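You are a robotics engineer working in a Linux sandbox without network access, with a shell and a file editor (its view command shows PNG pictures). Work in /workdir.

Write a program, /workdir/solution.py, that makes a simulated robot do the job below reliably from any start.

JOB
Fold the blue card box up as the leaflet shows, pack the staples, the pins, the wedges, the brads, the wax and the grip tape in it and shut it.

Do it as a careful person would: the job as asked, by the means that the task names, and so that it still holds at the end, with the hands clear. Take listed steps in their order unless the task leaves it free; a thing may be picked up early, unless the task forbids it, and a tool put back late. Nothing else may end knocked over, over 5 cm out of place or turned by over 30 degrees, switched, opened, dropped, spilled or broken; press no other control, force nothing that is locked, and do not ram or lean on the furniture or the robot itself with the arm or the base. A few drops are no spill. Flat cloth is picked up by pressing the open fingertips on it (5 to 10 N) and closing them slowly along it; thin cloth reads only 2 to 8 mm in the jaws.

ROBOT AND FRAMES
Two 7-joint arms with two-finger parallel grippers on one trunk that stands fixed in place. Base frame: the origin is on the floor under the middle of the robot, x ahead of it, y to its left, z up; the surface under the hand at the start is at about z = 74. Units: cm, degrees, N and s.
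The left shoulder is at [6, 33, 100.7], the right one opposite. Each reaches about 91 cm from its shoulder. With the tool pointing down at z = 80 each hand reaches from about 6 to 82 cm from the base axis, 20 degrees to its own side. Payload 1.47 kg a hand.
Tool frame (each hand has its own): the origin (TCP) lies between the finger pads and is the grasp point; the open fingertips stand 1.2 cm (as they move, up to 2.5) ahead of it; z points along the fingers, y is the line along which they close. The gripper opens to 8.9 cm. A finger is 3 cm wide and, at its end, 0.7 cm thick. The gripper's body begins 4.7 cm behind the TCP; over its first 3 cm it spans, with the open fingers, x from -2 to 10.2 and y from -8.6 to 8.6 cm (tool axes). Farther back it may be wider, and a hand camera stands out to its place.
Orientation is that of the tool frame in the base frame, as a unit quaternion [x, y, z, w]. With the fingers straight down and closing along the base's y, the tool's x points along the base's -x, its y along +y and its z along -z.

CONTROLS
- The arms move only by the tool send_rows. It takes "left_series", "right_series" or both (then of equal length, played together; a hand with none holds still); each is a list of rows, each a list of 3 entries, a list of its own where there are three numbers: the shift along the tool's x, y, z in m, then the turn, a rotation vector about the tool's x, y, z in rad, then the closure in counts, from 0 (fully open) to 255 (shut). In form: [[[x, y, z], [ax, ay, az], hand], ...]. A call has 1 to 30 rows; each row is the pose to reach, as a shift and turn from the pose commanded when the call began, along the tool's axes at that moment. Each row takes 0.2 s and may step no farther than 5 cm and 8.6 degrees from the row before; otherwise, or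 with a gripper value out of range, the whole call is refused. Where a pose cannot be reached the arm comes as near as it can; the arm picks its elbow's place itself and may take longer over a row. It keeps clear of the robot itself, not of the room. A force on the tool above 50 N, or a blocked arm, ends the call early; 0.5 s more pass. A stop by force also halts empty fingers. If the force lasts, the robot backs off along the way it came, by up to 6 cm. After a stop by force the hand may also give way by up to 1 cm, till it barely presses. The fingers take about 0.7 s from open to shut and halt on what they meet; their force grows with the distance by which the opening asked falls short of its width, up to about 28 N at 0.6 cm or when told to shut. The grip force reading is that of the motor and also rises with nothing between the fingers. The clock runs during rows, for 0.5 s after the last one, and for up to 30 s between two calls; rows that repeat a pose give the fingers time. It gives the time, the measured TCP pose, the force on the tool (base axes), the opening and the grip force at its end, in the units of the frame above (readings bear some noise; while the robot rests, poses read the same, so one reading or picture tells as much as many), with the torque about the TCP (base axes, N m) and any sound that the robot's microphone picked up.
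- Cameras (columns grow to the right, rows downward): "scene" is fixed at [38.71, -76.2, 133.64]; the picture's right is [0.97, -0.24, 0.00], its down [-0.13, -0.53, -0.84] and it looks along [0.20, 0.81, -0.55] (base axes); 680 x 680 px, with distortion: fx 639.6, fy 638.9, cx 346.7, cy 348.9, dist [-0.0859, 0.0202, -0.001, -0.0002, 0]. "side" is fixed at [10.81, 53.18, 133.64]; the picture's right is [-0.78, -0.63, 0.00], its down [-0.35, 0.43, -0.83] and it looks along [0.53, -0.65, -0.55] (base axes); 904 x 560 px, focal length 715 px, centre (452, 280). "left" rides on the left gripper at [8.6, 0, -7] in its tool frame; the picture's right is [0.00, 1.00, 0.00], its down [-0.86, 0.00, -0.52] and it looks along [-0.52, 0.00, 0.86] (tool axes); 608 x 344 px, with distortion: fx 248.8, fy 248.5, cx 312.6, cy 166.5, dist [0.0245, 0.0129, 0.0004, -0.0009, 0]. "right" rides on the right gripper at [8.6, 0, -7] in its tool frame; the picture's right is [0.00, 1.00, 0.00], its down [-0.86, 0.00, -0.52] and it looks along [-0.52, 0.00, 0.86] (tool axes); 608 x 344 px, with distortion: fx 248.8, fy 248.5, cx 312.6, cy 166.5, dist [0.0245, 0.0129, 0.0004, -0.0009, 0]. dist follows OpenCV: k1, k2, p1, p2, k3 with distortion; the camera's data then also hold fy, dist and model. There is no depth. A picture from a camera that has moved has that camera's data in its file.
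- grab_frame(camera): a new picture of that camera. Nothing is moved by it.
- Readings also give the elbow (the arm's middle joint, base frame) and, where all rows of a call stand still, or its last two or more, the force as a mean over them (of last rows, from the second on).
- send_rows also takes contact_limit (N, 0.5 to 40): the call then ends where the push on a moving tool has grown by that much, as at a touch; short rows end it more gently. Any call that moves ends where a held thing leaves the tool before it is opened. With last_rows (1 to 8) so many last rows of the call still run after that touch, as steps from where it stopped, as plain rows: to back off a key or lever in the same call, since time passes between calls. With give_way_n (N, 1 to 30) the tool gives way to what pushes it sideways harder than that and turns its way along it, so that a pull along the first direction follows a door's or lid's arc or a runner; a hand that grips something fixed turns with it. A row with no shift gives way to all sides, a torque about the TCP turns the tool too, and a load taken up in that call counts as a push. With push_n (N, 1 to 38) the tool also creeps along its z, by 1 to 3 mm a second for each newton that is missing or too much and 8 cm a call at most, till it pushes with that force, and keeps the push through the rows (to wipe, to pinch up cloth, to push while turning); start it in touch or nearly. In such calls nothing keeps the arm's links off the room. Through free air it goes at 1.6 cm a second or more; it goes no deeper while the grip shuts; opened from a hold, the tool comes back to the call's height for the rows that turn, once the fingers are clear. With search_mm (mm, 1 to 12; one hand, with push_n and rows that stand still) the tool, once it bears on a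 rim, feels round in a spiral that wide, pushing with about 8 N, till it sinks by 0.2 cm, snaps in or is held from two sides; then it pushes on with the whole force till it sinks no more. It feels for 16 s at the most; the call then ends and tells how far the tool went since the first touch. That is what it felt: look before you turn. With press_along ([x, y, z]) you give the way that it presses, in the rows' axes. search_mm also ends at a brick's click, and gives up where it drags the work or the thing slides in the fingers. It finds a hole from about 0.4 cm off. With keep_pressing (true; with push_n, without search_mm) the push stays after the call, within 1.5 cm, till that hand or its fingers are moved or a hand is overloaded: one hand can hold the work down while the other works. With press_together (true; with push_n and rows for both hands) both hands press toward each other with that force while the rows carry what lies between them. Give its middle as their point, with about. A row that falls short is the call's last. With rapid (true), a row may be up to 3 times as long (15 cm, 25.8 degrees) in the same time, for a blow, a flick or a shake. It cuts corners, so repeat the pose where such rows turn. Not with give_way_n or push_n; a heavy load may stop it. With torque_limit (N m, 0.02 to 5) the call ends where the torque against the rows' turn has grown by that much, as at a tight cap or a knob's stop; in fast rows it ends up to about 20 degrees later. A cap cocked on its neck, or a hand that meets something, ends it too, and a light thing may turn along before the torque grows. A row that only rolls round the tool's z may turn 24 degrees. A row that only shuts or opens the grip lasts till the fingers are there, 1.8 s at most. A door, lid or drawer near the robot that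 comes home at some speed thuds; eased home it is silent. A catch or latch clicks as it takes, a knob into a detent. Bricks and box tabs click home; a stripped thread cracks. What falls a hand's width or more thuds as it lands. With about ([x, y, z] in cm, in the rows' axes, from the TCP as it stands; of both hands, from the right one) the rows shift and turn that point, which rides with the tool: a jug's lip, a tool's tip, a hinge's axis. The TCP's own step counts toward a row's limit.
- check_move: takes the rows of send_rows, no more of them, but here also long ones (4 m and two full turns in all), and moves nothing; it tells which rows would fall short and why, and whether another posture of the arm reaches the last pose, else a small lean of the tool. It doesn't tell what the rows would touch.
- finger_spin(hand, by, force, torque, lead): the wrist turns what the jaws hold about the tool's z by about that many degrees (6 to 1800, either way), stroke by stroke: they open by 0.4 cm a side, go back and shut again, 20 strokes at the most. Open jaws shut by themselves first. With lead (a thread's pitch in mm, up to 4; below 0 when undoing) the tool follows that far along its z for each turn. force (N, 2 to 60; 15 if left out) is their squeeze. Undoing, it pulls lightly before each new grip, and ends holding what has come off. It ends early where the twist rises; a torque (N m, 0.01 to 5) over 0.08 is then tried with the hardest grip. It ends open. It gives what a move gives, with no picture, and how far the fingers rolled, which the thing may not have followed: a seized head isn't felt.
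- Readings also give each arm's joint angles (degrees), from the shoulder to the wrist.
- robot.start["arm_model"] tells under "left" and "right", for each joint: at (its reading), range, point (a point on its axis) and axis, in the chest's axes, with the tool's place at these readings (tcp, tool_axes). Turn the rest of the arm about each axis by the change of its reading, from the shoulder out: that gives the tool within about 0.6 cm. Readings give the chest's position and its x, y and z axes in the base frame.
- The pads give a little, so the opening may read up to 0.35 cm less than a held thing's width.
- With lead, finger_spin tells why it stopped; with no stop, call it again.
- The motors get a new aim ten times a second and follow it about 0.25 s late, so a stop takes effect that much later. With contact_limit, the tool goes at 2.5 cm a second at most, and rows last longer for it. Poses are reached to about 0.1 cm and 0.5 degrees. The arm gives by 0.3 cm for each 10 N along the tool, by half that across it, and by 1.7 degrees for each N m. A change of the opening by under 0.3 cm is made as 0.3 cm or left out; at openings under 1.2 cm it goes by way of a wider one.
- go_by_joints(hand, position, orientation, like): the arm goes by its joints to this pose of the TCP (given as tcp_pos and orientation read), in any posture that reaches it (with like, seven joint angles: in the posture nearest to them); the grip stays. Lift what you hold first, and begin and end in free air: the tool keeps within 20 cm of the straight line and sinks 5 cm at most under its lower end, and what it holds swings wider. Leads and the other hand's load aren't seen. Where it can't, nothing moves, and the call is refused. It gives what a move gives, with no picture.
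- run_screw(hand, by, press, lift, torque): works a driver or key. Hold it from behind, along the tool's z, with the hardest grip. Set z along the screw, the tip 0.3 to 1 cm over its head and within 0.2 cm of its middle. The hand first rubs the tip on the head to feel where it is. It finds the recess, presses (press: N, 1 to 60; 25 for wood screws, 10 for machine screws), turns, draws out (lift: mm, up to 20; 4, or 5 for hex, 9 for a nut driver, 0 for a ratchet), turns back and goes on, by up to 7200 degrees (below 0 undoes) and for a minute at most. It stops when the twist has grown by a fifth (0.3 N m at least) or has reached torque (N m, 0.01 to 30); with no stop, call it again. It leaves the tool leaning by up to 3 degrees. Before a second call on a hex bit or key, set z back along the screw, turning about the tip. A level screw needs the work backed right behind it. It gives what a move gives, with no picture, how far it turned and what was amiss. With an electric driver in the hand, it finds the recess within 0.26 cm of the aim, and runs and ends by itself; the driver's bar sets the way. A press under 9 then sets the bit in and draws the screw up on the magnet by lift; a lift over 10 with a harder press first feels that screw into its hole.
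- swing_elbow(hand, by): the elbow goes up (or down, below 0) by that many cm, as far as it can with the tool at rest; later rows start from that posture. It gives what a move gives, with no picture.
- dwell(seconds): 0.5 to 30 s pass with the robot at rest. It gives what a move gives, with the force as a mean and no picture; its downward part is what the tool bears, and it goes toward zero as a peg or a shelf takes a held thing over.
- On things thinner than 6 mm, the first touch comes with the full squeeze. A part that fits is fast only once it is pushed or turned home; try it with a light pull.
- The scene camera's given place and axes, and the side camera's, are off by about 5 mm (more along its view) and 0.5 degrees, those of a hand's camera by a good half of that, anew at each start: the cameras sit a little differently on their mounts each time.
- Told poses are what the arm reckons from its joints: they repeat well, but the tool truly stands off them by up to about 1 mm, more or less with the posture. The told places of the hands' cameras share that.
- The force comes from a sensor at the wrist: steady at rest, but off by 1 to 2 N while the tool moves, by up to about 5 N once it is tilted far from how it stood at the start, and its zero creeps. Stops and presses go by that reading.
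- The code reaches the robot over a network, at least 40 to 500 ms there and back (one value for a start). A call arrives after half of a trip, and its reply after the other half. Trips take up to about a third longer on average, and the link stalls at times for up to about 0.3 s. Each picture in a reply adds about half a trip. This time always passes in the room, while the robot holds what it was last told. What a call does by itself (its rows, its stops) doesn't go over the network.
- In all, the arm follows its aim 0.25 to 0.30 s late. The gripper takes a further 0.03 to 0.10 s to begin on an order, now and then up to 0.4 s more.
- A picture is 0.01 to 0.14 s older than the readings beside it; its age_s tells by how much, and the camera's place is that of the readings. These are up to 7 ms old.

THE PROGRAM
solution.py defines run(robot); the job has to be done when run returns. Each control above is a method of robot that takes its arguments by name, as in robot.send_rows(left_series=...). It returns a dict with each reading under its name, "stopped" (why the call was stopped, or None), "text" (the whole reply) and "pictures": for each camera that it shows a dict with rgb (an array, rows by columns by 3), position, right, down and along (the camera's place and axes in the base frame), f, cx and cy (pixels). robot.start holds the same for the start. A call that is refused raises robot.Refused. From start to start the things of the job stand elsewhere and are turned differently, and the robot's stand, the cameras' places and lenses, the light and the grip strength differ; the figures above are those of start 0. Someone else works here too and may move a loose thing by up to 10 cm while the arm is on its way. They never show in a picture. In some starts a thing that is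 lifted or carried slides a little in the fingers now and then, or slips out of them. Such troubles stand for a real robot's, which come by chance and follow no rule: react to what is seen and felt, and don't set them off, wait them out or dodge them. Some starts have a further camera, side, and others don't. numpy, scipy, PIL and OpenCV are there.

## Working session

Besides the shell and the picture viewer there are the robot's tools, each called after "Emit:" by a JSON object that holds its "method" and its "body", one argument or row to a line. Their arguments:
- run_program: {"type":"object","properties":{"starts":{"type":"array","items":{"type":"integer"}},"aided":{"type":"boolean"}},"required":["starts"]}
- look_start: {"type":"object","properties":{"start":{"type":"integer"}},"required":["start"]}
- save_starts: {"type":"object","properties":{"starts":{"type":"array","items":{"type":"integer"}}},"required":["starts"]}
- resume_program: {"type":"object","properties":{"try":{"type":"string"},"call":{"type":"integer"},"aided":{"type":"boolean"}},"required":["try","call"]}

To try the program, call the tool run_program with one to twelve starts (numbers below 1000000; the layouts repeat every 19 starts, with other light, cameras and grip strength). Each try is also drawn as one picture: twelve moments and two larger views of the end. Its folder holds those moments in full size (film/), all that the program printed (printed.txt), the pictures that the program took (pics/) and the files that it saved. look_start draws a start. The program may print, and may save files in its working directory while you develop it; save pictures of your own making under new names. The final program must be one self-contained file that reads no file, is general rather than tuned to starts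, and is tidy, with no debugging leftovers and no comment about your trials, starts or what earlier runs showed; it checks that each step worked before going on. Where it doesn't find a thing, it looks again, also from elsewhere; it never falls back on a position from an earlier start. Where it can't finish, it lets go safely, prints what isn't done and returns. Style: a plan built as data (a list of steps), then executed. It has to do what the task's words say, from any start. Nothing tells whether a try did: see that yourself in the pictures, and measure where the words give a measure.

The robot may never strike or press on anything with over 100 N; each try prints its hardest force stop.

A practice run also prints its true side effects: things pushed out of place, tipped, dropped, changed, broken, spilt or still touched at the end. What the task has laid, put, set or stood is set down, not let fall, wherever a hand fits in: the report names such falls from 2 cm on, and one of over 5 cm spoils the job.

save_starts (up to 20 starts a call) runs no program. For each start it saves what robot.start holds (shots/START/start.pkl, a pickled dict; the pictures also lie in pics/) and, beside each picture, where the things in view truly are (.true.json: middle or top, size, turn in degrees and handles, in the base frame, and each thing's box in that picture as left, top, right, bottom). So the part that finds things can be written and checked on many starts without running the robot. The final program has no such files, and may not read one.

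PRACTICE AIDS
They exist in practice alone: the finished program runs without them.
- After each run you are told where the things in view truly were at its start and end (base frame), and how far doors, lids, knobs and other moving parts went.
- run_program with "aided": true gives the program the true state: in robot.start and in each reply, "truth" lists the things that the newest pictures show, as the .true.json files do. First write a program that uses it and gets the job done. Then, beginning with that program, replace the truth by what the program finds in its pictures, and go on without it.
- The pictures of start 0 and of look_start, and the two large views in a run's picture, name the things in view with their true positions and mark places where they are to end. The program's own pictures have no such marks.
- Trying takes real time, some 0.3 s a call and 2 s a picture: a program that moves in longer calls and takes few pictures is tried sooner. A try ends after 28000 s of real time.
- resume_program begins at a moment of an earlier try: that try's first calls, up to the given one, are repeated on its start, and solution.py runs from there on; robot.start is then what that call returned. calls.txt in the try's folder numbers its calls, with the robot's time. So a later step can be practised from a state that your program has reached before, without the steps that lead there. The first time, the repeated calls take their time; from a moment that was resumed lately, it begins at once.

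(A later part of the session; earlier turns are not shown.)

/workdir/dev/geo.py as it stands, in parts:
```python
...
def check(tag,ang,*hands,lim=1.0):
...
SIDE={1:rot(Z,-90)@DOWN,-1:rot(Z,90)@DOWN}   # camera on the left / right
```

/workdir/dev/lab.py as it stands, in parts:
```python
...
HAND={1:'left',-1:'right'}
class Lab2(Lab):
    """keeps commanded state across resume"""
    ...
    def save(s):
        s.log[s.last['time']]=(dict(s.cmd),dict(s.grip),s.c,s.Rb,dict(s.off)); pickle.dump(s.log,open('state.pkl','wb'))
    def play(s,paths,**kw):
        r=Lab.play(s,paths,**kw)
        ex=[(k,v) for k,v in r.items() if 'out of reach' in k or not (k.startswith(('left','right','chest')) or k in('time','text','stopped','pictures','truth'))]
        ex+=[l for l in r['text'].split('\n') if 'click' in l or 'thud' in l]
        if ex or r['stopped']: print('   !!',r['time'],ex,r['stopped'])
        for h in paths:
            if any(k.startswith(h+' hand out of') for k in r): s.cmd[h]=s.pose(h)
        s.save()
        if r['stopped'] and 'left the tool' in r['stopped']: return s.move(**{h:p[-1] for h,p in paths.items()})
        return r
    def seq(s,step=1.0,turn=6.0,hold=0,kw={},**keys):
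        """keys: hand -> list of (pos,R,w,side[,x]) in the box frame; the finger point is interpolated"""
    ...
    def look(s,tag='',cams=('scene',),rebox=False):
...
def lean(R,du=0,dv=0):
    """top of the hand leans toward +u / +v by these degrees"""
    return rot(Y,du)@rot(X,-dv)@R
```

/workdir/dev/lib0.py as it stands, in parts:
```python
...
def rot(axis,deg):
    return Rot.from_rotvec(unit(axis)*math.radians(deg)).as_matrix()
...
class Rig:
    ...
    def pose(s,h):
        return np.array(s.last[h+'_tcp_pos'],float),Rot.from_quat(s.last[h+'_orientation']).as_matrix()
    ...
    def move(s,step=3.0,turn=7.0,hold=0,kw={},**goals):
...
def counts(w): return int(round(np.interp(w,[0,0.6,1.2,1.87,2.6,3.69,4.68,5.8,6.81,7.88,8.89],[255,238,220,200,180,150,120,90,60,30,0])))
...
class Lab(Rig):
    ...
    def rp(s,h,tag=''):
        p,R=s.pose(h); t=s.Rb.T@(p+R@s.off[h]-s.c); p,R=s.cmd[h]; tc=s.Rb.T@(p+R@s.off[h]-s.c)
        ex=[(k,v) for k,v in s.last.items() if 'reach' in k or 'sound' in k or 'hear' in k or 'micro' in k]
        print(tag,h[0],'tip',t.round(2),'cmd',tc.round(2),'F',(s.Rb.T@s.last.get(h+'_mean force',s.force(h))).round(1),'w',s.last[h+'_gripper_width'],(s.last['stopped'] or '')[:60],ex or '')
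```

```bash
cd /workdir/dev; cat geo.py; cat sheet.py; ls ../runs; cat ../runs/025_start17/printed.txt | tail -60; tail -20 ../runs/025_start17/calls.txt
```

```text
# offline clearance checker (box frame)
exec(open('/workdir/dev/lib0.py').read()); exec(open('/workdir/dev/lab.py').read())
def sym(pts): return pts+[(u,-v) for u,v in pts[::-1]]
def mir(pts,s): return [(u,s*v) for u,v in pts]
PAN={'base':(None,None,None,sym([(-6.9,8.65),(6.9,8.65)])),
 'fw':('base',(-6.9,0),Y,sym([(-11.7,8.6),(-6.9,8.6)])),
 'wt':('fw',(-11.7,0),Y,sym([(-12.33,8.3),(-11.7,8.3)])),
 'iw':('wt',(-12.33,0),Y,sym([(-16.8,2.9),(-17.15,2.9),(-17.15,6.4),(-16.8,6.4),(-16.8,8.05),(-12.33,8.05)])),
 'bw':('base',(6.9,0),-Y,sym([(6.9,8.6),(11.7,8.6)])),
 'lid':('bw',(11.7,0),-Y,sym([(11.7,8.15),(24.45,8.15)])),
 'tuck':('lid',(24.45,0),-Y,sym([(24.45,7.6),(28.3,6.5)]))}
for s,n in((1,'l'),(-1,'r')):
    PAN[n+'s']=('base',(0,8.65*s),X*s,mir([(-6.6,8.65),(-6.6,13.35),(6.6,13.35),(6.6,8.65)],s))
    PAN[n+'fe']=(n+'s',(-6.6,0),Y,mir([(-6.6,8.9),(-12.45,8.9),(-12.45,12.1),(-10.5,13.15),(-6.6,13.15)],s))
    PAN[n+'be']=(n+'s',(6.6,0),-Y,mir([(6.6,8.9),(12.05,8.9),(12.05,12.1),(10.1,13.15),(6.6,13.15)],s))
    PAN[n+'w']=('lid',(0,8.15*s),X*s,mir([(12.4,8.15),(12.7,9.7),(13.7,10.95),(15.1,11.8),(16.7,12.1),(22.2,12.1),(23.6,8.15)],s))
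def panels(ang):
    out={}
    for n,(par,piv,ax,poly) in PAN.items():
        if par is None: out[n]=(np.eye(3),np.array([0,0,.15])); continue
        R0,t0=out[par]; a=ang.get(n,ang.get(n[1:],0)); R=rot(ax,a); p=np.array([*piv,0.])
        out[n]=(R0@R,t0+R0@(p-R@p))
    return out
def pdist(P,R,t,poly):
    q=(P-t)@R; A=np.array(poly,float); B=np.roll(A,-1,0); d=B-A
    k=np.clip(((q[:,None,:2]-A)*d).sum(-1)/((d*d).sum(-1)+1e-9),0,1); e=np.linalg.norm(q[:,None,:2]-A-k[...,None]*d,axis=-1).min(1)
    y=q[:,1,None]; c=((A[:,1]>y)!=(B[:,1]>y))&(q[:,0,None]<A[:,0]+(y-A[:,1])*d[:,0]/(d[:,1]+1e-12)); e[c.sum(1)%2==1]=0
    z=np.abs(q[:,2])-.15
    return np.where(e>0,np.hypot(e,np.maximum(z,0)),z)
def prism(poly,x0,x1,h=0.3):
    pts=[]; poly=np.array(poly,float)
    for a,b in zip(poly,np.roll(poly,-1,0)):
        for t in np.linspace(0,1,int(np.linalg.norm(b-a)/h)+2):
            for x in np.linspace(x0,x1,int((x1-x0)/h)+2): pts.append([x,*(a+(b-a)*t)])
    c=poly.mean(0)
    for a in poly:
        for t in(.2,.4,.6,.8): pts+=[[x0,*(a+(c-a)*t)],[x1,*(a+(c-a)*t)]]
    return np.array(pts)
def gripper(w):
    t=tiplen(w); y=w/2; e=5+3.6*w/8.89; G={}
    for s,n in((1,'+'),(-1,'-')):
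        G['pad'+n]=prism([(s*y,t),(s*(y+.6),t),(s*(y+1.25),t-.9),(s*(y+1.25),t-3.8),(s*y,t-3.8)],-1.5,1.5)
        G['link'+n]=prism([(s*(y+.3),t-3.8),(s*(y+1.6),t-3.8),(s*e,t-5.4),(s*e,t-6.2),(s*5,-7),(s*1,-5)],-1.6,1.6,.4)
    G['body']=prism([(-5,-4.6),(5,-4.6),(5,-16),(-5,-16)],-3.6,3.6,.6)
    G['black']=prism([(-2.5,-8),(2.5,-8),(2.5,-11.5),(-2.5,-11.5)],-5.5,-3.2,.6)
    G['cam']=np.vstack([prism([(-2.2,-6.3),(2.2,-6.3),(2.2,-9.5),(-2.2,-9.5)],7,10,.6),np.linspace([8.5,0,-9],[4,0,-15],12)])
    a=np.linspace(0,6.28,30); G['wrist']=np.array([[5*np.cos(b),5*np.sin(b),z] for b in a for z in np.arange(-16,-30,-1.)])
    return G
def place(pos,R,w,side=0,x=0):
    p=np.array(pos,float)-R@[x,side*w/2,tiplen(w)]
    return {n:P@R.T+p for n,P in gripper(w).items()}
def check(tag,ang,*hands,lim=1.0):
    from scipy.spatial import cKDTree
    T=panels(ang); Gs=[place(*h) for h in hands]; out=[]
    for i,G in enumerate(Gs):
        for n,P in G.items():
            if P[:,2].min()<(lim if n[:3]=='pad' else 2.5): out.append(f'{i}{n}/table {P[:,2].min():.1f}')
            for m,(R,t) in T.items():
                d=pdist(P,R,t,PAN[m][3]).min()
                if d<lim: out.append(f'{i}{n}/{m} {d:.1f}')
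    if len(Gs)==2:
        best=min((cKDTree(P).query(Q)[0].min(),n,m) for n,P in Gs[0].items() for m,Q in Gs[1].items()); out.append('hands %.1f %s %s'%best)
    print(tag,' | '.join(out))
SIDE={1:rot(Z,-90)@DOWN,-1:rot(Z,90)@DOWN}   # camera on the left / right
import sys,glob,cv2,numpy as np
d=sorted(glob.glob('/workdir/runs/*'))[-1] if len(sys.argv)<2 or sys.argv[1]=='-' else glob.glob(f'/workdir/runs/{sys.argv[1]}*')[0]
fs=sorted(glob.glob(d+'/v[0-9]*.png'))
if len(sys.argv)>2: fs=[d+'/v%03d.png'%int(a) for a in sys.argv[2:]]
import os
ims=[cv2.imread(f) for f in fs if os.path.exists(f)][:16]; n=min(4,len(ims))
while len(ims)%n: ims.append(0*ims[0])
cv2.imwrite('/tmp/m.png',np.vstack([np.hstack(ims[i:i+n]) for i in range(0,len(ims),n)]))
002_start0
003_start17
004_start0
005_start17
006_start17
007_start17
008_start17
009_start17
010_start17
011_start17
012_start17
013_start17
014_start17
015_start17
016_start17
017_start17
018_start17
019_start17
020_start17
021_start17
022_start17
023_start17
024_start17
025_start17
resumed 223.3 223.3
   !! 226.9 [('heard', 'click, click'), 'heard: click, click'] None
 l tip [-6.33  0.06  5.17] cmd [-6.5 -0.   5. ] F [-1.3  1.9  6.3] w 0.0  [('heard', 'click, click')]
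[1] press t=227 fw=90 iw=98 lfe=90 rfe=90 wt=81 (array([0., 0.]), 0, 0)
 l tip [-6.25  0.05  5.12] cmd [-6.5 -0.   4.6] F [-3.1  4.5 15. ] w 0.0  
[2] press t=229 fw=91 iw=98 lfe=91 rfe=91 wt=82 (array([0., 0.]), 0, 0)
 l tip [-6.23  0.04  5.07] cmd [-6.5 -0.   4.2] F [-5.   6.7 21.4] w 0.0  
[3] press t=230 fw=91 iw=93 lfe=91 rfe=91 wt=86 (array([0., 0.]), 0, 0)
 l tip [-6.24  0.05  5.04] cmd [-6.5 -0.   3.8] F [-7.3  9.2 31.3] w 0.0  
[4] press t=232 fw=91 iw=89 lfe=91 rfe=91 wt=90 (array([0., 0.]), 0, 0)
[5] pressed t=234 fw=89 iw=88 lfe=90 rfe=90 wt=91 (array([0., 0.]), 0, 0)
 l tip [-6.52  3.59  1.39] cmd [-6.6  3.5  1.5] F [-0.2  0.2  0. ] w 0.97  
[6] pinched t=242 fw=90 iw=89 lfe=90 ls=89 rfe=90 rs=89 wt=91 (array([ 0.1, -0. ]), 0, 0)
 r tip [ 3.   -4.85  2.44] cmd [ 2.2 -4.9  1.1] F [ 2.4 -2.9 -0.1] w 3.84  
[7] ear pushed t=251 fw=90 iw=90 lfe=90 ls=89 rbe=140 rfe=90 rs=90 wt=91 (array([0. , 0.1]), 0, 0)
 r tip [ 2.92 -6.31  2.39] cmd [ 2.2  -6.51  1.1 ] F [ 1.  -2.   0.8] w 2.39  
[8] ear pinched t=253 fw=90 iw=89 lfe=90 ls=89 rbe=157 rfe=90 rs=90 wt=91 (array([0.1, 0.1]), 0, 0)
[9] ear t=260 fw=90 iw=89 lfe=90 ls=89 rbe=88 rfe=90 rs=90 wt=91 (array([ 0.1, -0. ]), 0, 0)
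 r tip [-5.92 -3.24  2.61] cmd [-6.6 -3.5  1.5] F [-0.1  0.1  0.2] w 0.97  
 l tip [2.21 4.92 1.03] cmd [2.2 4.9 1.1] F [-0.6 -0.7 -0.1] w 4.0  
[10] ear pushed t=284 fw=90 iw=90 lbe=139 lfe=90 ls=89 rfe=90 rs=90 wt=90 (array([ 0.8, -0. ]), 0, 1)
 l tip [2.25 6.53 0.96] cmd [2.2  6.51 1.1 ] F [-0.3 -0.3  0.1] w 2.39  
[11] ear pinched t=286 fw=90 iw=90 lbe=159 lfe=90 ls=89 rfe=90 rs=90 wt=90 (array([ 0.8, -0. ]), 0, 1)
[13] ear t=293 fw=90 iw=90 lbe=91 lfe=90 ls=89 rfe=90 rs=90 wt=90 (array([ 0.8, -0. ]), 0, 1)
116 253.3 s grab_frame
117 255.0 s dwell
118 258.1 s send_rows
119 259.6 s send_rows
120 259.8 s grab_frame
121 261.6 s send_rows
122 263.1 s send_rows
123 268.4 s send_rows
124 272.7 s send_rows
125 274.8 s send_rows
126 276.5 s send_rows
127 283.8 s send_rows
128 284.0 s grab_frame
129 286.2 s send_rows
130 286.3 s grab_frame
131 288.1 s dwell
132 291.2 s send_rows
133 292.7 s send_rows
134 292.9 s grab_frame
135 293.1 s grab_frame
```

```bash
cd /workdir; ls runs/025_start17 runs/025_start17/film runs/025_start17/pics | head -80; ls runs/002_start0 runs/003_start17; ls /workdir /tmp/*.png
```

```text
runs/025_start17:
calls.txt
film
film.png
pics
printed.txt
solution.py
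state.pkl
v001.png
v002.png
v003.png
v004.png
v005.png
v006.png
v007.png
v008.png
v009.png
v010.png
v011.png
v012.png
v013.png

runs/025_start17/film:
00_200s.png
01_212s.png
02_227s.png
03_229s.png
04_232s.png
05_234s.png
06_251s.png
07_253s.png
08_275s.png
09_284s.png
10_293s.png
11_293s.png

runs/025_start17/pics:
130_scene.json
130_scene.png
132_scene.json
132_scene.png
134_scene.json
134_scene.png
136_scene.json
136_scene.png
138_scene.json
138_scene.png
144_scene.json
144_scene.png
147_scene.json
147_scene.png
149_scene.json
149_scene.png
153_scene.json
153_scene.png
162_scene.json
162_scene.png
164_scene.json
164_scene.png
168_scene.json
168_scene.png
169_side.json
169_side.png
runs/002_start0:
blank0.pkl
blank0.png
blank1.pkl
blank1.png
blank2.pkl
blank2.png
blank3.pkl
blank3.png
blank4.pkl
blank4.png
blank5.pkl
blank5.png
blank6.pkl
blank6.png
blank7.pkl
blank7.png
blank8.pkl
blank8.png
blank9.pkl
blank9.png
calls.txt
film
film.png
leaf0.pkl
leaf0.png
leaf1.pkl
leaf1.png
leaf2.pkl
leaf2.png
pics
printed.txt
solution.py

runs/003_start17:
blank0.pkl
blank0.png
blank1.pkl
blank1.png
blank2.pkl
blank2.png
blank4.pkl
blank4.png
blank5.pkl
blank5.png
blank6.pkl
blank6.png
blank8.pkl
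blank8.png
blank9.pkl
blank9.png
calls.txt
film
film.png
pics
printed.txt
solution.py
/tmp/all_scene.png
/tmp/all_side.png
/tmp/c1.png
/tmp/m.png
/tmp/o0.png
/tmp/o1.png
/tmp/o4.png
/tmp/o5.png
/tmp/o6.png
/tmp/o8.png
/tmp/o9.png

/workdir:
dev
pics
runs
shots
solution.py
start0
```

View /workdir/start0/pics/000_scene.png

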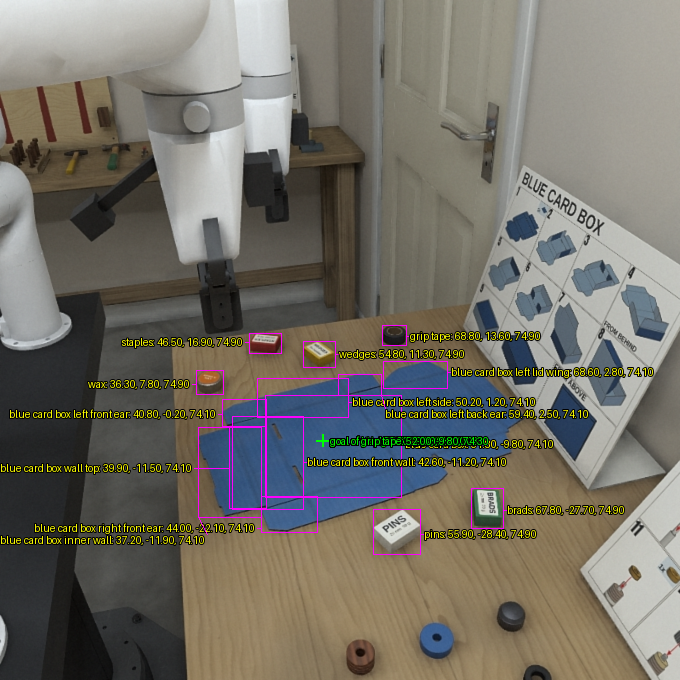

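View /workdir/runs/002_start0/leaf1.png

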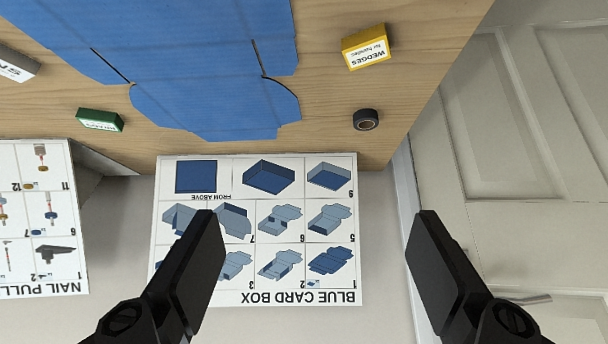

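View /workdir/runs/025_start17/film.png

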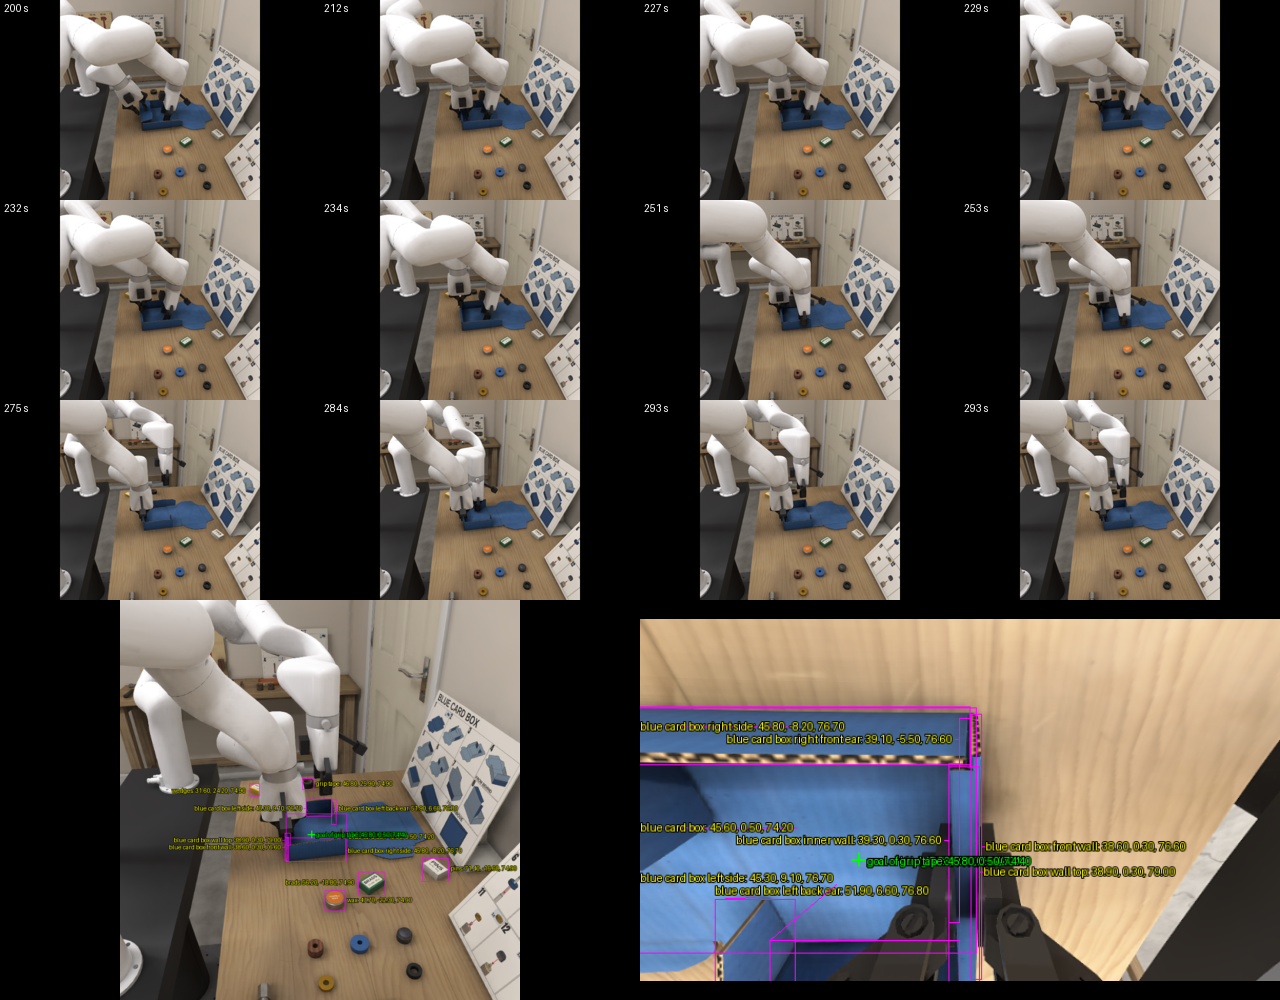

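```bash
cd /workdir/runs/002_start0; python3 -c "
import cv2,numpy as np
ims=[cv2.imread(f'leaf{i}.png') for i in range(3)]
out=np.vstack([cv2.resize(cv2.rotate(i,cv2.ROTATE_180),None,fx=2,fy=2,interpolation=cv2.INTER_CUBIC) for i in (ims[0],ims[2])])
cv2.imwrite('/tmp/m.png',out)
"
```

```text
(no output)
```

View /tmp/m.png

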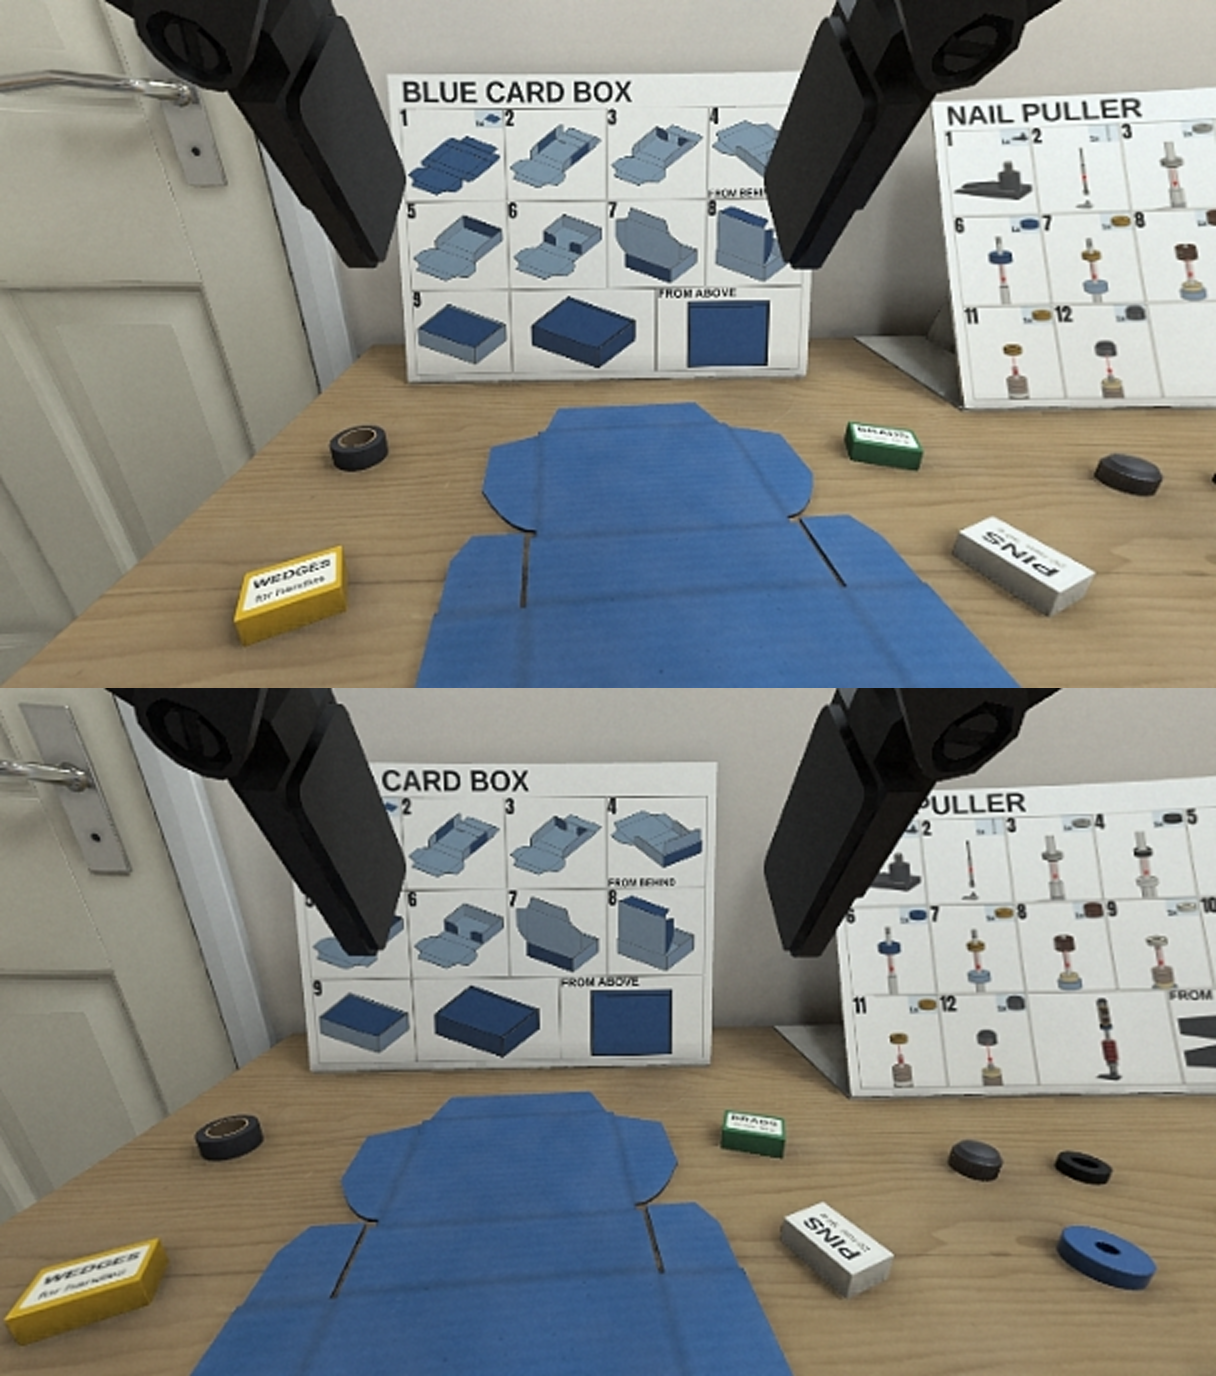

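```bash
cd /workdir; grep -n '!!' runs/02[0-5]*/printed.txt | cut -c1-220; grep -n " r tip" runs/02[0-4]*/printed.txt | cut -c1-200 | tail; cat dev/e10.py; python3 - <<'E'
import json,glob
t=json.load(open(glob.glob('/workdir/shots/17/pics/*scene.true.json')[0]))
for x in (t if isinstance(t,list) else t.get('things',t)): print(x)
E
```

```text
runs/021_start17/printed.txt:20:   !! 205.5 [] stopped in row 6 (left hand): the held thing left the tool; the commanded pose is now the measured one
runs/022_start17/printed.txt:11:   !! 204.4 [] stopped in row 6 (left hand): the held thing left the tool; the commanded pose is now the measured one
runs/023_start17/printed.txt:2:   !! 204.0 [] stopped in row 5 (left hand): the held thing left the tool; the commanded pose is now the measured one
runs/024_start17/printed.txt:2:   !! 204.1 [] stopped in row 4 (left hand): the held thing left the tool; the commanded pose is now the measured one
runs/025_start17/printed.txt:2:   !! 226.9 [('heard', 'click, click'), 'heard: click, click'] None
def run(robot):
    g=Lab2(robot,'021_start17'); g.look('',rebox=True)
    roll(g,1); g.look('done',('scene','side'))
{'name': 'blue card box', 'centre': [43.6, 0.2, 74.1], 'size': [17.3, 13.8, 0.3], 'yaw': -88.0, 'tilt': 0, 'foot_top_z': [74.0, 74.3], 'box': [264, 365, 371, 448]}
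{'name': 'staples', 'centre': [39.2, 21.8, 74.9], 'size': [4.6, 3.2, 1.8], 'yaw': -104.0, 'tilt': 0, 'foot_top_z': [74.0, 75.8], 'box': [267, 316, 289, 338]}
{'name': 'blue card box inside', 'top': [43.8, 0.2, 74.3], 'size': [14.6, 10.1], 'yaw': -88.0}
{'name': 'pins', 'centre': [71.4, -16.6, 74.9], 'size': [4.6, 3.2, 1.8], 'yaw': -67.0, 'tilt': 0, 'foot_top_z': [74.0, 75.8], 'box': [514, 439, 558, 478]}
{'name': 'wedges', 'centre': [31.6, 24.2, 74.9], 'size': [4.6, 3.2, 1.8], 'yaw': -45.0, 'tilt': 0, 'foot_top_z': [74.0, 75.8], 'box': [220, 312, 251, 334]}
{'name': 'brads', 'centre': [56.2, -18.8, 74.9], 'size': [4.6, 3.2, 1.8], 'yaw': 31.0, 'tilt': 0, 'foot_top_z': [74.0, 75.8], 'box': [405, 462, 450, 502]}
{'name': 'wax', 'centre': [47.7, -22.3, 74.9], 'size': [4.0, 4.0, 1.8], 'yaw': -1.0, 'tilt': 0, 'foot_top_z': [74.0, 75.8], 'box': [348, 493, 382, 528]}
{'name': 'grip tape', 'centre': [46.8, 25.9, 74.9], 'size': [4.0, 4.0, 1.8], 'yaw': -151.0, 'tilt': 0, 'foot_top_z': [74.0, 75.8], 'box': [308, 303, 329, 322]}
{'name': 'blue card box left back ear', 'centre': [52.5, 11.5, 74.1], 'handles': [[54.6, 10.6, 74.1]], 'moves': 'turns', 'axis': [0.03, -1.0, 0.0], 'pivot': [49.8, 11.5, 74.1], 'now': 0.0, 'shut_open': [90.0, 0.0], 'box': [343, 348, 381, 365]}
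{'name': 'blue card box left lid wing', 'centre': [61.7, 10.8, 74.1], 'handles': [[62.8, 12.2, 74.1]], 'moves': 'turns', 'axis': [1.0, 0.03, 0.0], 'pivot': [61.5, 9.0, 74.1], 'now': 0.0, 'shut_open': [90.0, 0.0], 'box': [383, 345, 451, 363]}
{'name': 'blue card box right side', 'centre': [44.0, -10.9, 74.1], 'moves': 'turns', 'axis': [-1.0, -0.03, 0.0], 'pivot': [43.9, -8.5, 74.1], 'now': 0.0, 'shut_open': [90.0, 0.0], 'box': [273, 435, 376, 472]}
{'name': 'blue card box left side', 'centre': [43.3, 11.3, 74.1], 'moves': 'turns', 'axis': [1.0, 0.03, 0.0], 'pivot': [43.3, 8.8, 74.1], 'now': 0.0, 'shut_open': [90.0, 0.0], 'box': [264, 349, 348, 373]}
{'name': 'blue card box right front ear', 'centre': [34.5, -11.2, 74.1], 'handles': [[32.2, -10.8, 74.1]], 'moves': 'turns', 'axis': [-0.03, 1.0, 0.0], 'pivot': [37.4, -11.1, 74.1], 'now': -0.0, 'shut_open': [90.0, 0.0], 'box': [229, 447, 277, 474]}
{'name': 'blue card box right back ear', 'centre': [53.2, -10.6, 74.1], 'handles': [[55.3, -10.1, 74.1]], 'moves': 'turns', 'axis': [0.03, -1.0, 0.0], 'pivot': [50.5, -10.7, 74.1], 'now': 0.0, 'shut_open': [90.0, 0.0], 'box': [369, 432, 414, 459]}
{'name': 'blue card box lid', 'centre': [61.7, 0.8, 74.1], 'moves': 'turns', 'axis': [0.03, -1.0, 0.0], 'pivot': [55.3, 0.6, 74.1], 'now': -0.0, 'shut_open': [90.0, 0.0], 'box': [380, 356, 490, 430]}
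{'name': 'blue card box back wall', 'centre': [52.9, 0.5, 74.1], 'moves': 'turns', 'axis': [0.03, -1.0, 0.0], 'pivot': [50.5, 0.4, 74.1], 'now': -0.0, 'shut_open': [90.0, 0.0], 'box': [349, 362, 405, 436]}
```

```bash
cd /workdir/dev; cat > /tmp/t.py <<'E'
exec(open('geo.py').read())
s=1; S=SIDE[s]; B=s; F=-s
A=dict(s=90,fe=90,be=90,fw=90,wt=90,iw=90,bw=90)
H=([-6.6,-3.5,1.5],SIDE[-1],0.95,0)
for L in (50,60):
  R=lean(S,dv=L*s)
  check(f'L{L} phi0',A,([7.8,11.05,8.65],R,0,0,-1.5),H)
  check(f'L{L} phi90',{**A,'lw':90},([4.0,8.35,8.65],R,3.1,F,-1.5),H)
  check(f'L{L} phi130',{**A,'lw':135},([4.4,5.5,10],R,2.65,F,-1.5),H)
  check(f'L{L} phi160',{**A,'lw':160},([5.4,4.4,10.5],R,1.65,F,-1.5),H)
  check(f'L{L} tuck',{**A,'lw':90,'rw':90},([6.9,4.0,20.8],R,0.3,0,-1.5),H)
  for t in (60,105):
    Rt=rot(Y,-t); p=np.array([6.9,0,17.7])+Rt@[0,4.0,3.1]
    check(f'L{L} tuck {t}',{**A,'lw':90,'rw':90,'tuck':t},(p,Rt@R,0.3,0,-1.5),H)
E
python3 /tmp/t.py
```

```text
L50 phi0 0pad+/lw 0.7 | 0pad-/lw -0.1 | 1pad+/fw 0.0 | 1pad+/wt 0.2 | 1pad+/iw 0.7 | 1pad+/rfe 0.3 | 1link+/fw 0.5 | 1link+/wt 0.5 | 1link+/rfe 0.9 | 1pad-/fw 0.6 | 1pad-/wt 0.1 | 1pad-/iw -0.0 | 1pad-/rfe 0.3 | 1link-/fw 1.0 | 1link-/wt 0.5 | 1link-/iw 0.5 | 1link-/rfe 0.9 | hands 14.0 pad- body
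L50 phi90 0pad+/lid 0.2 | 0pad+/lw 0.2 | 0pad-/lw 0.0 | 1pad+/fw 0.0 | 1pad+/wt 0.2 | 1pad+/iw 0.7 | 1pad+/rfe 0.3 | 1link+/fw 0.5 | 1link+/wt 0.5 | 1link+/rfe 0.9 | 1pad-/fw 0.6 | 1pad-/wt 0.1 | 1pad-/iw -0.0 | 1pad-/rfe 0.3 | 1link-/fw 1.0 | 1link-/wt 0.5 | 1link-/iw 0.5 | 1link-/rfe 0.9 | hands 9.6 pad- body
L50 phi130 0pad+/lid -0.0 | 0pad+/lw 0.0 | 0link+/lid 0.4 | 0link+/lw 0.5 | 0pad-/lw -0.1 | 1pad+/fw 0.0 | 1pad+/wt 0.2 | 1pad+/iw 0.7 | 1pad+/rfe 0.3 | 1link+/fw 0.5 | 1link+/wt 0.5 | 1link+/rfe 0.9 | 1pad-/fw 0.6 | 1pad-/wt 0.1 | 1pad-/iw -0.0 | 1pad-/rfe 0.3 | 1link-/fw 1.0 | 1link-/wt 0.5 | 1link-/iw 0.5 | 1link-/rfe 0.9 | hands 7.6 pad- body
L50 phi160 0pad+/lid -0.0 | 0pad+/lw 0.0 | 0link+/lid 0.3 | 0link+/lw 0.3 | 0pad-/lw 0.0 | 0body/lid 0.3 | 0body/lw 0.4 | 1pad+/fw 0.0 | 1pad+/wt 0.2 | 1pad+/iw 0.7 | 1pad+/rfe 0.3 | 1link+/fw 0.5 | 1link+/wt 0.5 | 1link+/rfe 0.9 | 1pad-/fw 0.6 | 1pad-/wt 0.1 | 1pad-/iw -0.0 | 1pad-/rfe 0.3 | 1link-/fw 1.0 | 1link-/wt 0.5 | 1link-/iw 0.5 | 1link-/rfe 0.9 | hands 7.6 pad- body
L50 tuck 0pad+/lid 0.8 | 0pad+/tuck -0.0 | 0pad-/lid 0.8 | 0pad-/tuck 0.0 | 1pad+/fw 0.0 | 1pad+/wt 0.2 | 1pad+/iw 0.7 | 1pad+/rfe 0.3 | 1link+/fw 0.5 | 1link+/wt 0.5 | 1link+/rfe 0.9 | 1pad-/fw 0.6 | 1pad-/wt 0.1 | 1pad-/iw -0.0 | 1pad-/rfe 0.3 | 1link-/fw 1.0 | 1link-/wt 0.5 | 1link-/iw 0.5 | 1link-/rfe 0.9 | hands 8.6 pad- body
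L50 tuck 60 0pad+/lid 0.7 | 0pad+/tuck -0.0 | 0pad-/lid 0.7 | 0pad-/tuck 0.0 | 1pad+/fw 0.0 | 1pad+/wt 0.2 | 1pad+/iw 0.7 | 1pad+/rfe 0.3 | 1link+/fw 0.5 | 1link+/wt 0.5 | 1link+/rfe 0.9 | 1pad-/fw 0.6 | 1pad-/wt 0.1 | 1pad-/iw -0.0 | 1pad-/rfe 0.3 | 1link-/fw 1.0 | 1link-/wt 0.5 | 1link-/iw 0.5 | 1link-/rfe 0.9 | hands 6.5 pad- body
L50 tuck 105 0pad+/lid 0.7 | 0pad+/tuck -0.0 | 0pad-/lid 0.4 | 0pad-/tuck -0.0 | 0pad-/lw -0.1 | 0link-/lw -0.1 | 1pad+/fw 0.0 | 1pad+/wt 0.2 | 1pad+/iw 0.7 | 1pad+/rfe 0.3 | 1link+/fw 0.5 | 1link+/wt 0.5 | 1link+/rfe 0.9 | 1pad-/fw 0.6 | 1pad-/wt 0.1 | 1pad-/iw -0.0 | 1pad-/rfe 0.3 | 1link-/fw 1.0 | 1link-/wt 0.5 | 1link-/iw 0.5 | 1link-/rfe 0.9 | hands 6.4 body black
L60 phi0 0pad+/lw 0.7 | 0pad-/lw -0.1 | 1pad+/fw 0.0 | 1pad+/wt 0.2 | 1pad+/iw 0.7 | 1pad+/rfe 0.3 | 1link+/fw 0.5 | 1link+/wt 0.5 | 1link+/rfe 0.9 | 1pad-/fw 0.6 | 1pad-/wt 0.1 | 1pad-/iw -0.0 | 1pad-/rfe 0.3 | 1link-/fw 1.0 | 1link-/wt 0.5 | 1link-/iw 0.5 | 1link-/rfe 0.9 | hands 14.0 pad- body
L60 phi90 0pad+/lid 0.2 | 0pad+/lw 0.2 | 0pad-/lw 0.0 | 1pad+/fw 0.0 | 1pad+/wt 0.2 | 1pad+/iw 0.7 | 1pad+/rfe 0.3 | 1link+/fw 0.5 | 1link+/wt 0.5 | 1link+/rfe 0.9 | 1pad-/fw 0.6 | 1pad-/wt 0.1 | 1pad-/iw -0.0 | 1pad-/rfe 0.3 | 1link-/fw 1.0 | 1link-/wt 0.5 | 1link-/iw 0.5 | 1link-/rfe 0.9 | hands 9.6 pad- body
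L60 phi130 0pad+/lid -0.0 | 0pad+/lw 0.0 | 0link+/lid 0.7 | 0link+/lw 0.7 | 0pad-/lw -0.1 | 1pad+/fw 0.0 | 1pad+/wt 0.2 | 1pad+/iw 0.7 | 1pad+/rfe 0.3 | 1link+/fw 0.5 | 1link+/wt 0.5 | 1link+/rfe 0.9 | 1pad-/fw 0.6 | 1pad-/wt 0.1 | 1pad-/iw -0.0 | 1pad-/rfe 0.3 | 1link-/fw 1.0 | 1link-/wt 0.5 | 1link-/iw 0.5 | 1link-/rfe 0.9 | hands 7.6 pad- body
L60 phi160 0pad+/lid -0.0 | 0pad+/lw 0.0 | 0link+/lid 0.3 | 0link+/lw 0.3 | 0pad-/lw 0.0 | 1pad+/fw 0.0 | 1pad+/wt 0.2 | 1pad+/iw 0.7 | 1pad+/rfe 0.3 | 1link+/fw 0.5 | 1link+/wt 0.5 | 1link+/rfe 0.9 | 1pad-/fw 0.6 | 1pad-/wt 0.1 | 1pad-/iw -0.0 | 1pad-/rfe 0.3 | 1link-/fw 1.0 | 1link-/wt 0.5 | 1link-/iw 0.5 | 1link-/rfe 0.9 | hands 7.7 pad- body
L60 tuck 0pad+/lid 0.5 | 0pad+/tuck -0.0 | 0pad-/lid 0.5 | 0pad-/tuck 0.0 | 1pad+/fw 0.0 | 1pad+/wt 0.2 | 1pad+/iw 0.7 | 1pad+/rfe 0.3 | 1link+/fw 0.5 | 1link+/wt 0.5 | 1link+/rfe 0.9 | 1pad-/fw 0.6 | 1pad-/wt 0.1 | 1pad-/iw -0.0 | 1pad-/rfe 0.3 | 1link-/fw 1.0 | 1link-/wt 0.5 | 1link-/iw 0.5 | 1link-/rfe 0.9 | hands 8.6 pad- body
L60 tuck 60 0pad+/lid 0.4 | 0pad+/tuck -0.0 | 0pad-/lid 0.4 | 0pad-/tuck 0.0 | 1pad+/fw 0.0 | 1pad+/wt 0.2 | 1pad+/iw 0.7 | 1pad+/rfe 0.3 | 1link+/fw 0.5 | 1link+/wt 0.5 | 1link+/rfe 0.9 | 1pad-/fw 0.6 | 1pad-/wt 0.1 | 1pad-/iw -0.0 | 1pad-/rfe 0.3 | 1link-/fw 1.0 | 1link-/wt 0.5 | 1link-/iw 0.5 | 1link-/rfe 0.9 | hands 6.6 pad- body
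L60 tuck 105 0pad+/lid 0.4 | 0pad+/tuck -0.0 | 0pad-/lid 0.1 | 0pad-/tuck -0.0 | 0pad-/lw -0.1 | 0link-/lw -0.1 | 1pad+/fw 0.0 | 1pad+/wt 0.2 | 1pad+/iw 0.7 | 1pad+/rfe 0.3 | 1link+/fw 0.5 | 1link+/wt 0.5 | 1link+/rfe 0.9 | 1pad-/fw 0.6 | 1pad-/wt 0.1 | 1pad-/iw -0.0 | 1pad-/rfe 0.3 | 1link-/fw 1.0 | 1link-/wt 0.5 | 1link-/iw 0.5 | 1link-/rfe 0.9 | hands 6.6 pad+ body
```

```bash
cd /workdir/dev; python3 - <<'E'
s=open('lab.py').read()
s=s.replace("""        s.save()
        if r['stopped'] and 'left the tool' in r['stopped']: return s.move(**{h:p[-1] for h,p in paths.items()})""","""        goal={h:(*s.cmd[h],s.grip[h]) for h in s.cmd}; goal.update({h:p[-1] for h,p in paths.items()})
        if r['stopped'] and 'measured one' in r['stopped']:
            for h in s.cmd: s.cmd[h]=s.pose(h)
        s.save()
        if r['stopped'] and 'left the tool' in r['stopped']: return s.move(step=1,**goal)""")
open('lab.py','w').write(s)
E
cat >> prim.py <<'E'
def cs(a): a=math.radians(a); return math.cos(a),math.sin(a)
def on_lid(A,a,v,n,T=0):
    """point a along the straight back wall+lid (from the lid crease), n behind it; A = its angle to the table, T = tray tilt"""
    c,s_=cs(T); hu,hw=-7.05+13.95*c-.15*s_,13.95*s_+.15*c; c,s_=cs(A)
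    return [hu+(a+4.8)*c+n*s_,v,hw+(a+4.8)*s_-n*c]
def tilt_key(o,T,v=3.5):
    c,s_=cs(T); return ([-7.05+.45*c-1.5*s_,v*o,.45*s_+1.5*c],lean(SIDE[o],du=-T),0,0)
def raise_lid(g,s,a=3.7,b=2.9,T=18):
    h,o=HAND[s],HAND[-s]; L=lambda l:lean(SIDE[s],dv=l*s); v=(8.15+b)*s
    p=on_lid(T,a,v,2.0,T)
    g.seq(step=3,**{o:[tilt_key(-s,t) for t in np.linspace(0,T,7)],h:[([p[0],17*s,14],L(40),0,0,-1.5)]})
    g.seq(step=1,hold=1,**{h:[([p[0],14.5*s,p[2]],L(40),0,0,-1.5),(p,L(40),0,0,-1.5)]}); g.rp(h); g.rp(o); g.look('under')
    ts=np.linspace(0,1,12)
    g.seq(step=3,hold=1,**{o:[tilt_key(-s,T*(1-t)) for t in ts],h:[(on_lid(T+(50-T)*t,a,v,1.0,T*(1-t)),L(40+10*t),0,0,-1.5) for t in ts]}); g.rp(h); g.rp(o); g.look('50')
def fold_wing(g,s,a=3.7,b=2.9,deg=162,wait=1):
    h=HAND[s]; L=lambda l:lean(SIDE[s],dv=l*s); v=(8.15+b)*s; F=-s; R=L(60)
    g.seq(hold=1,**{h:[(on_lid(A,a,v,0.9),L(50+(A-50)/4),0,0,-1.5) for A in np.linspace(50,90,9)]}); g.rp(h); g.look('90')
    def arc(p,W=0):
        c,s_=cs(p); n=.15+.75*max(c,0)
        return ([6.9-b*s_+n*c,(8.15+b*c+.15*s_)*s,4.95+a],R,W,F,-1.5)
    for lo,hi in((0,30),(30,60)):
        g.seq(hold=1,**{h:[arc(p) for p in np.linspace(lo,hi,5)]}); g.rp(h); g.look('w%d'%hi)
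    g.seq(hold=1,step=0.5,**{h:[arc(75,2),arc(90,3.3),arc(100,3.1)]}); g.rp(h); g.look('w100')
    g.seq(hold=1,step=0.5,**{h:[([4.2,6.5*s,9.2],R,2.85,F,-1.5),([4.4,4.3*s,10.8],R,2.65,F,-1.5)]}); g.rp(h); g.look('w135')
    gap=3.85*math.sin(math.radians(deg))+.3
    g.seq(hold=3,step=0.4,**{h:[([7.05-gap,4.3*s,10.8],R,gap,F,-1.5)]}); g.rp(h); g.look('pinched')
    g.robot.dwell(seconds=wait)
    g.seq(hold=1,step=0.6,**{h:[([3.5,4.3*s,10.8],R,3.55,F,-1.5),([1.5,5.5*s,10.8],R,5.55,F,-1.5)]}); g.look('opened')
def lower_lid(g,s):
    h=HAND[s]; L=lambda l:lean(SIDE[s],dv=l*s); B=s
    g.seq(**{h:[(on_lid(A,5.85,5.5*s,.15),L(60),8,B,-1.5) for A in np.linspace(90,50,7)]+[(on_lid(45,5.85,5.5*s,1),L(60),8,B,-1.5),(on_lid(45,5.85,13*s,1),L(60),8,B,-1.5)]})
E
cat > e12.py <<'E'
def run(robot):
    g=Lab2(robot,'025_start17'); g.cmd['right']=g.pose('right')
    g.look('',rebox=True)
    p,R=g.cmd['right']; g.move(hold=3,right=(p,R,counts(3)))
    g.seq(right=[([-6.6,-3.5,1.5],SIDE[-1],3,0)]); g.seq(hold=4,right=[([-6.6,-3.5,1.5],SIDE[-1],0,0)]); g.rp('right')
    raise_lid(g,1); fold_wing(g,1); lower_lid(g,1); g.look('rest',('scene','side'))
E
bash mk e12.py
```

```text
(no output)
```

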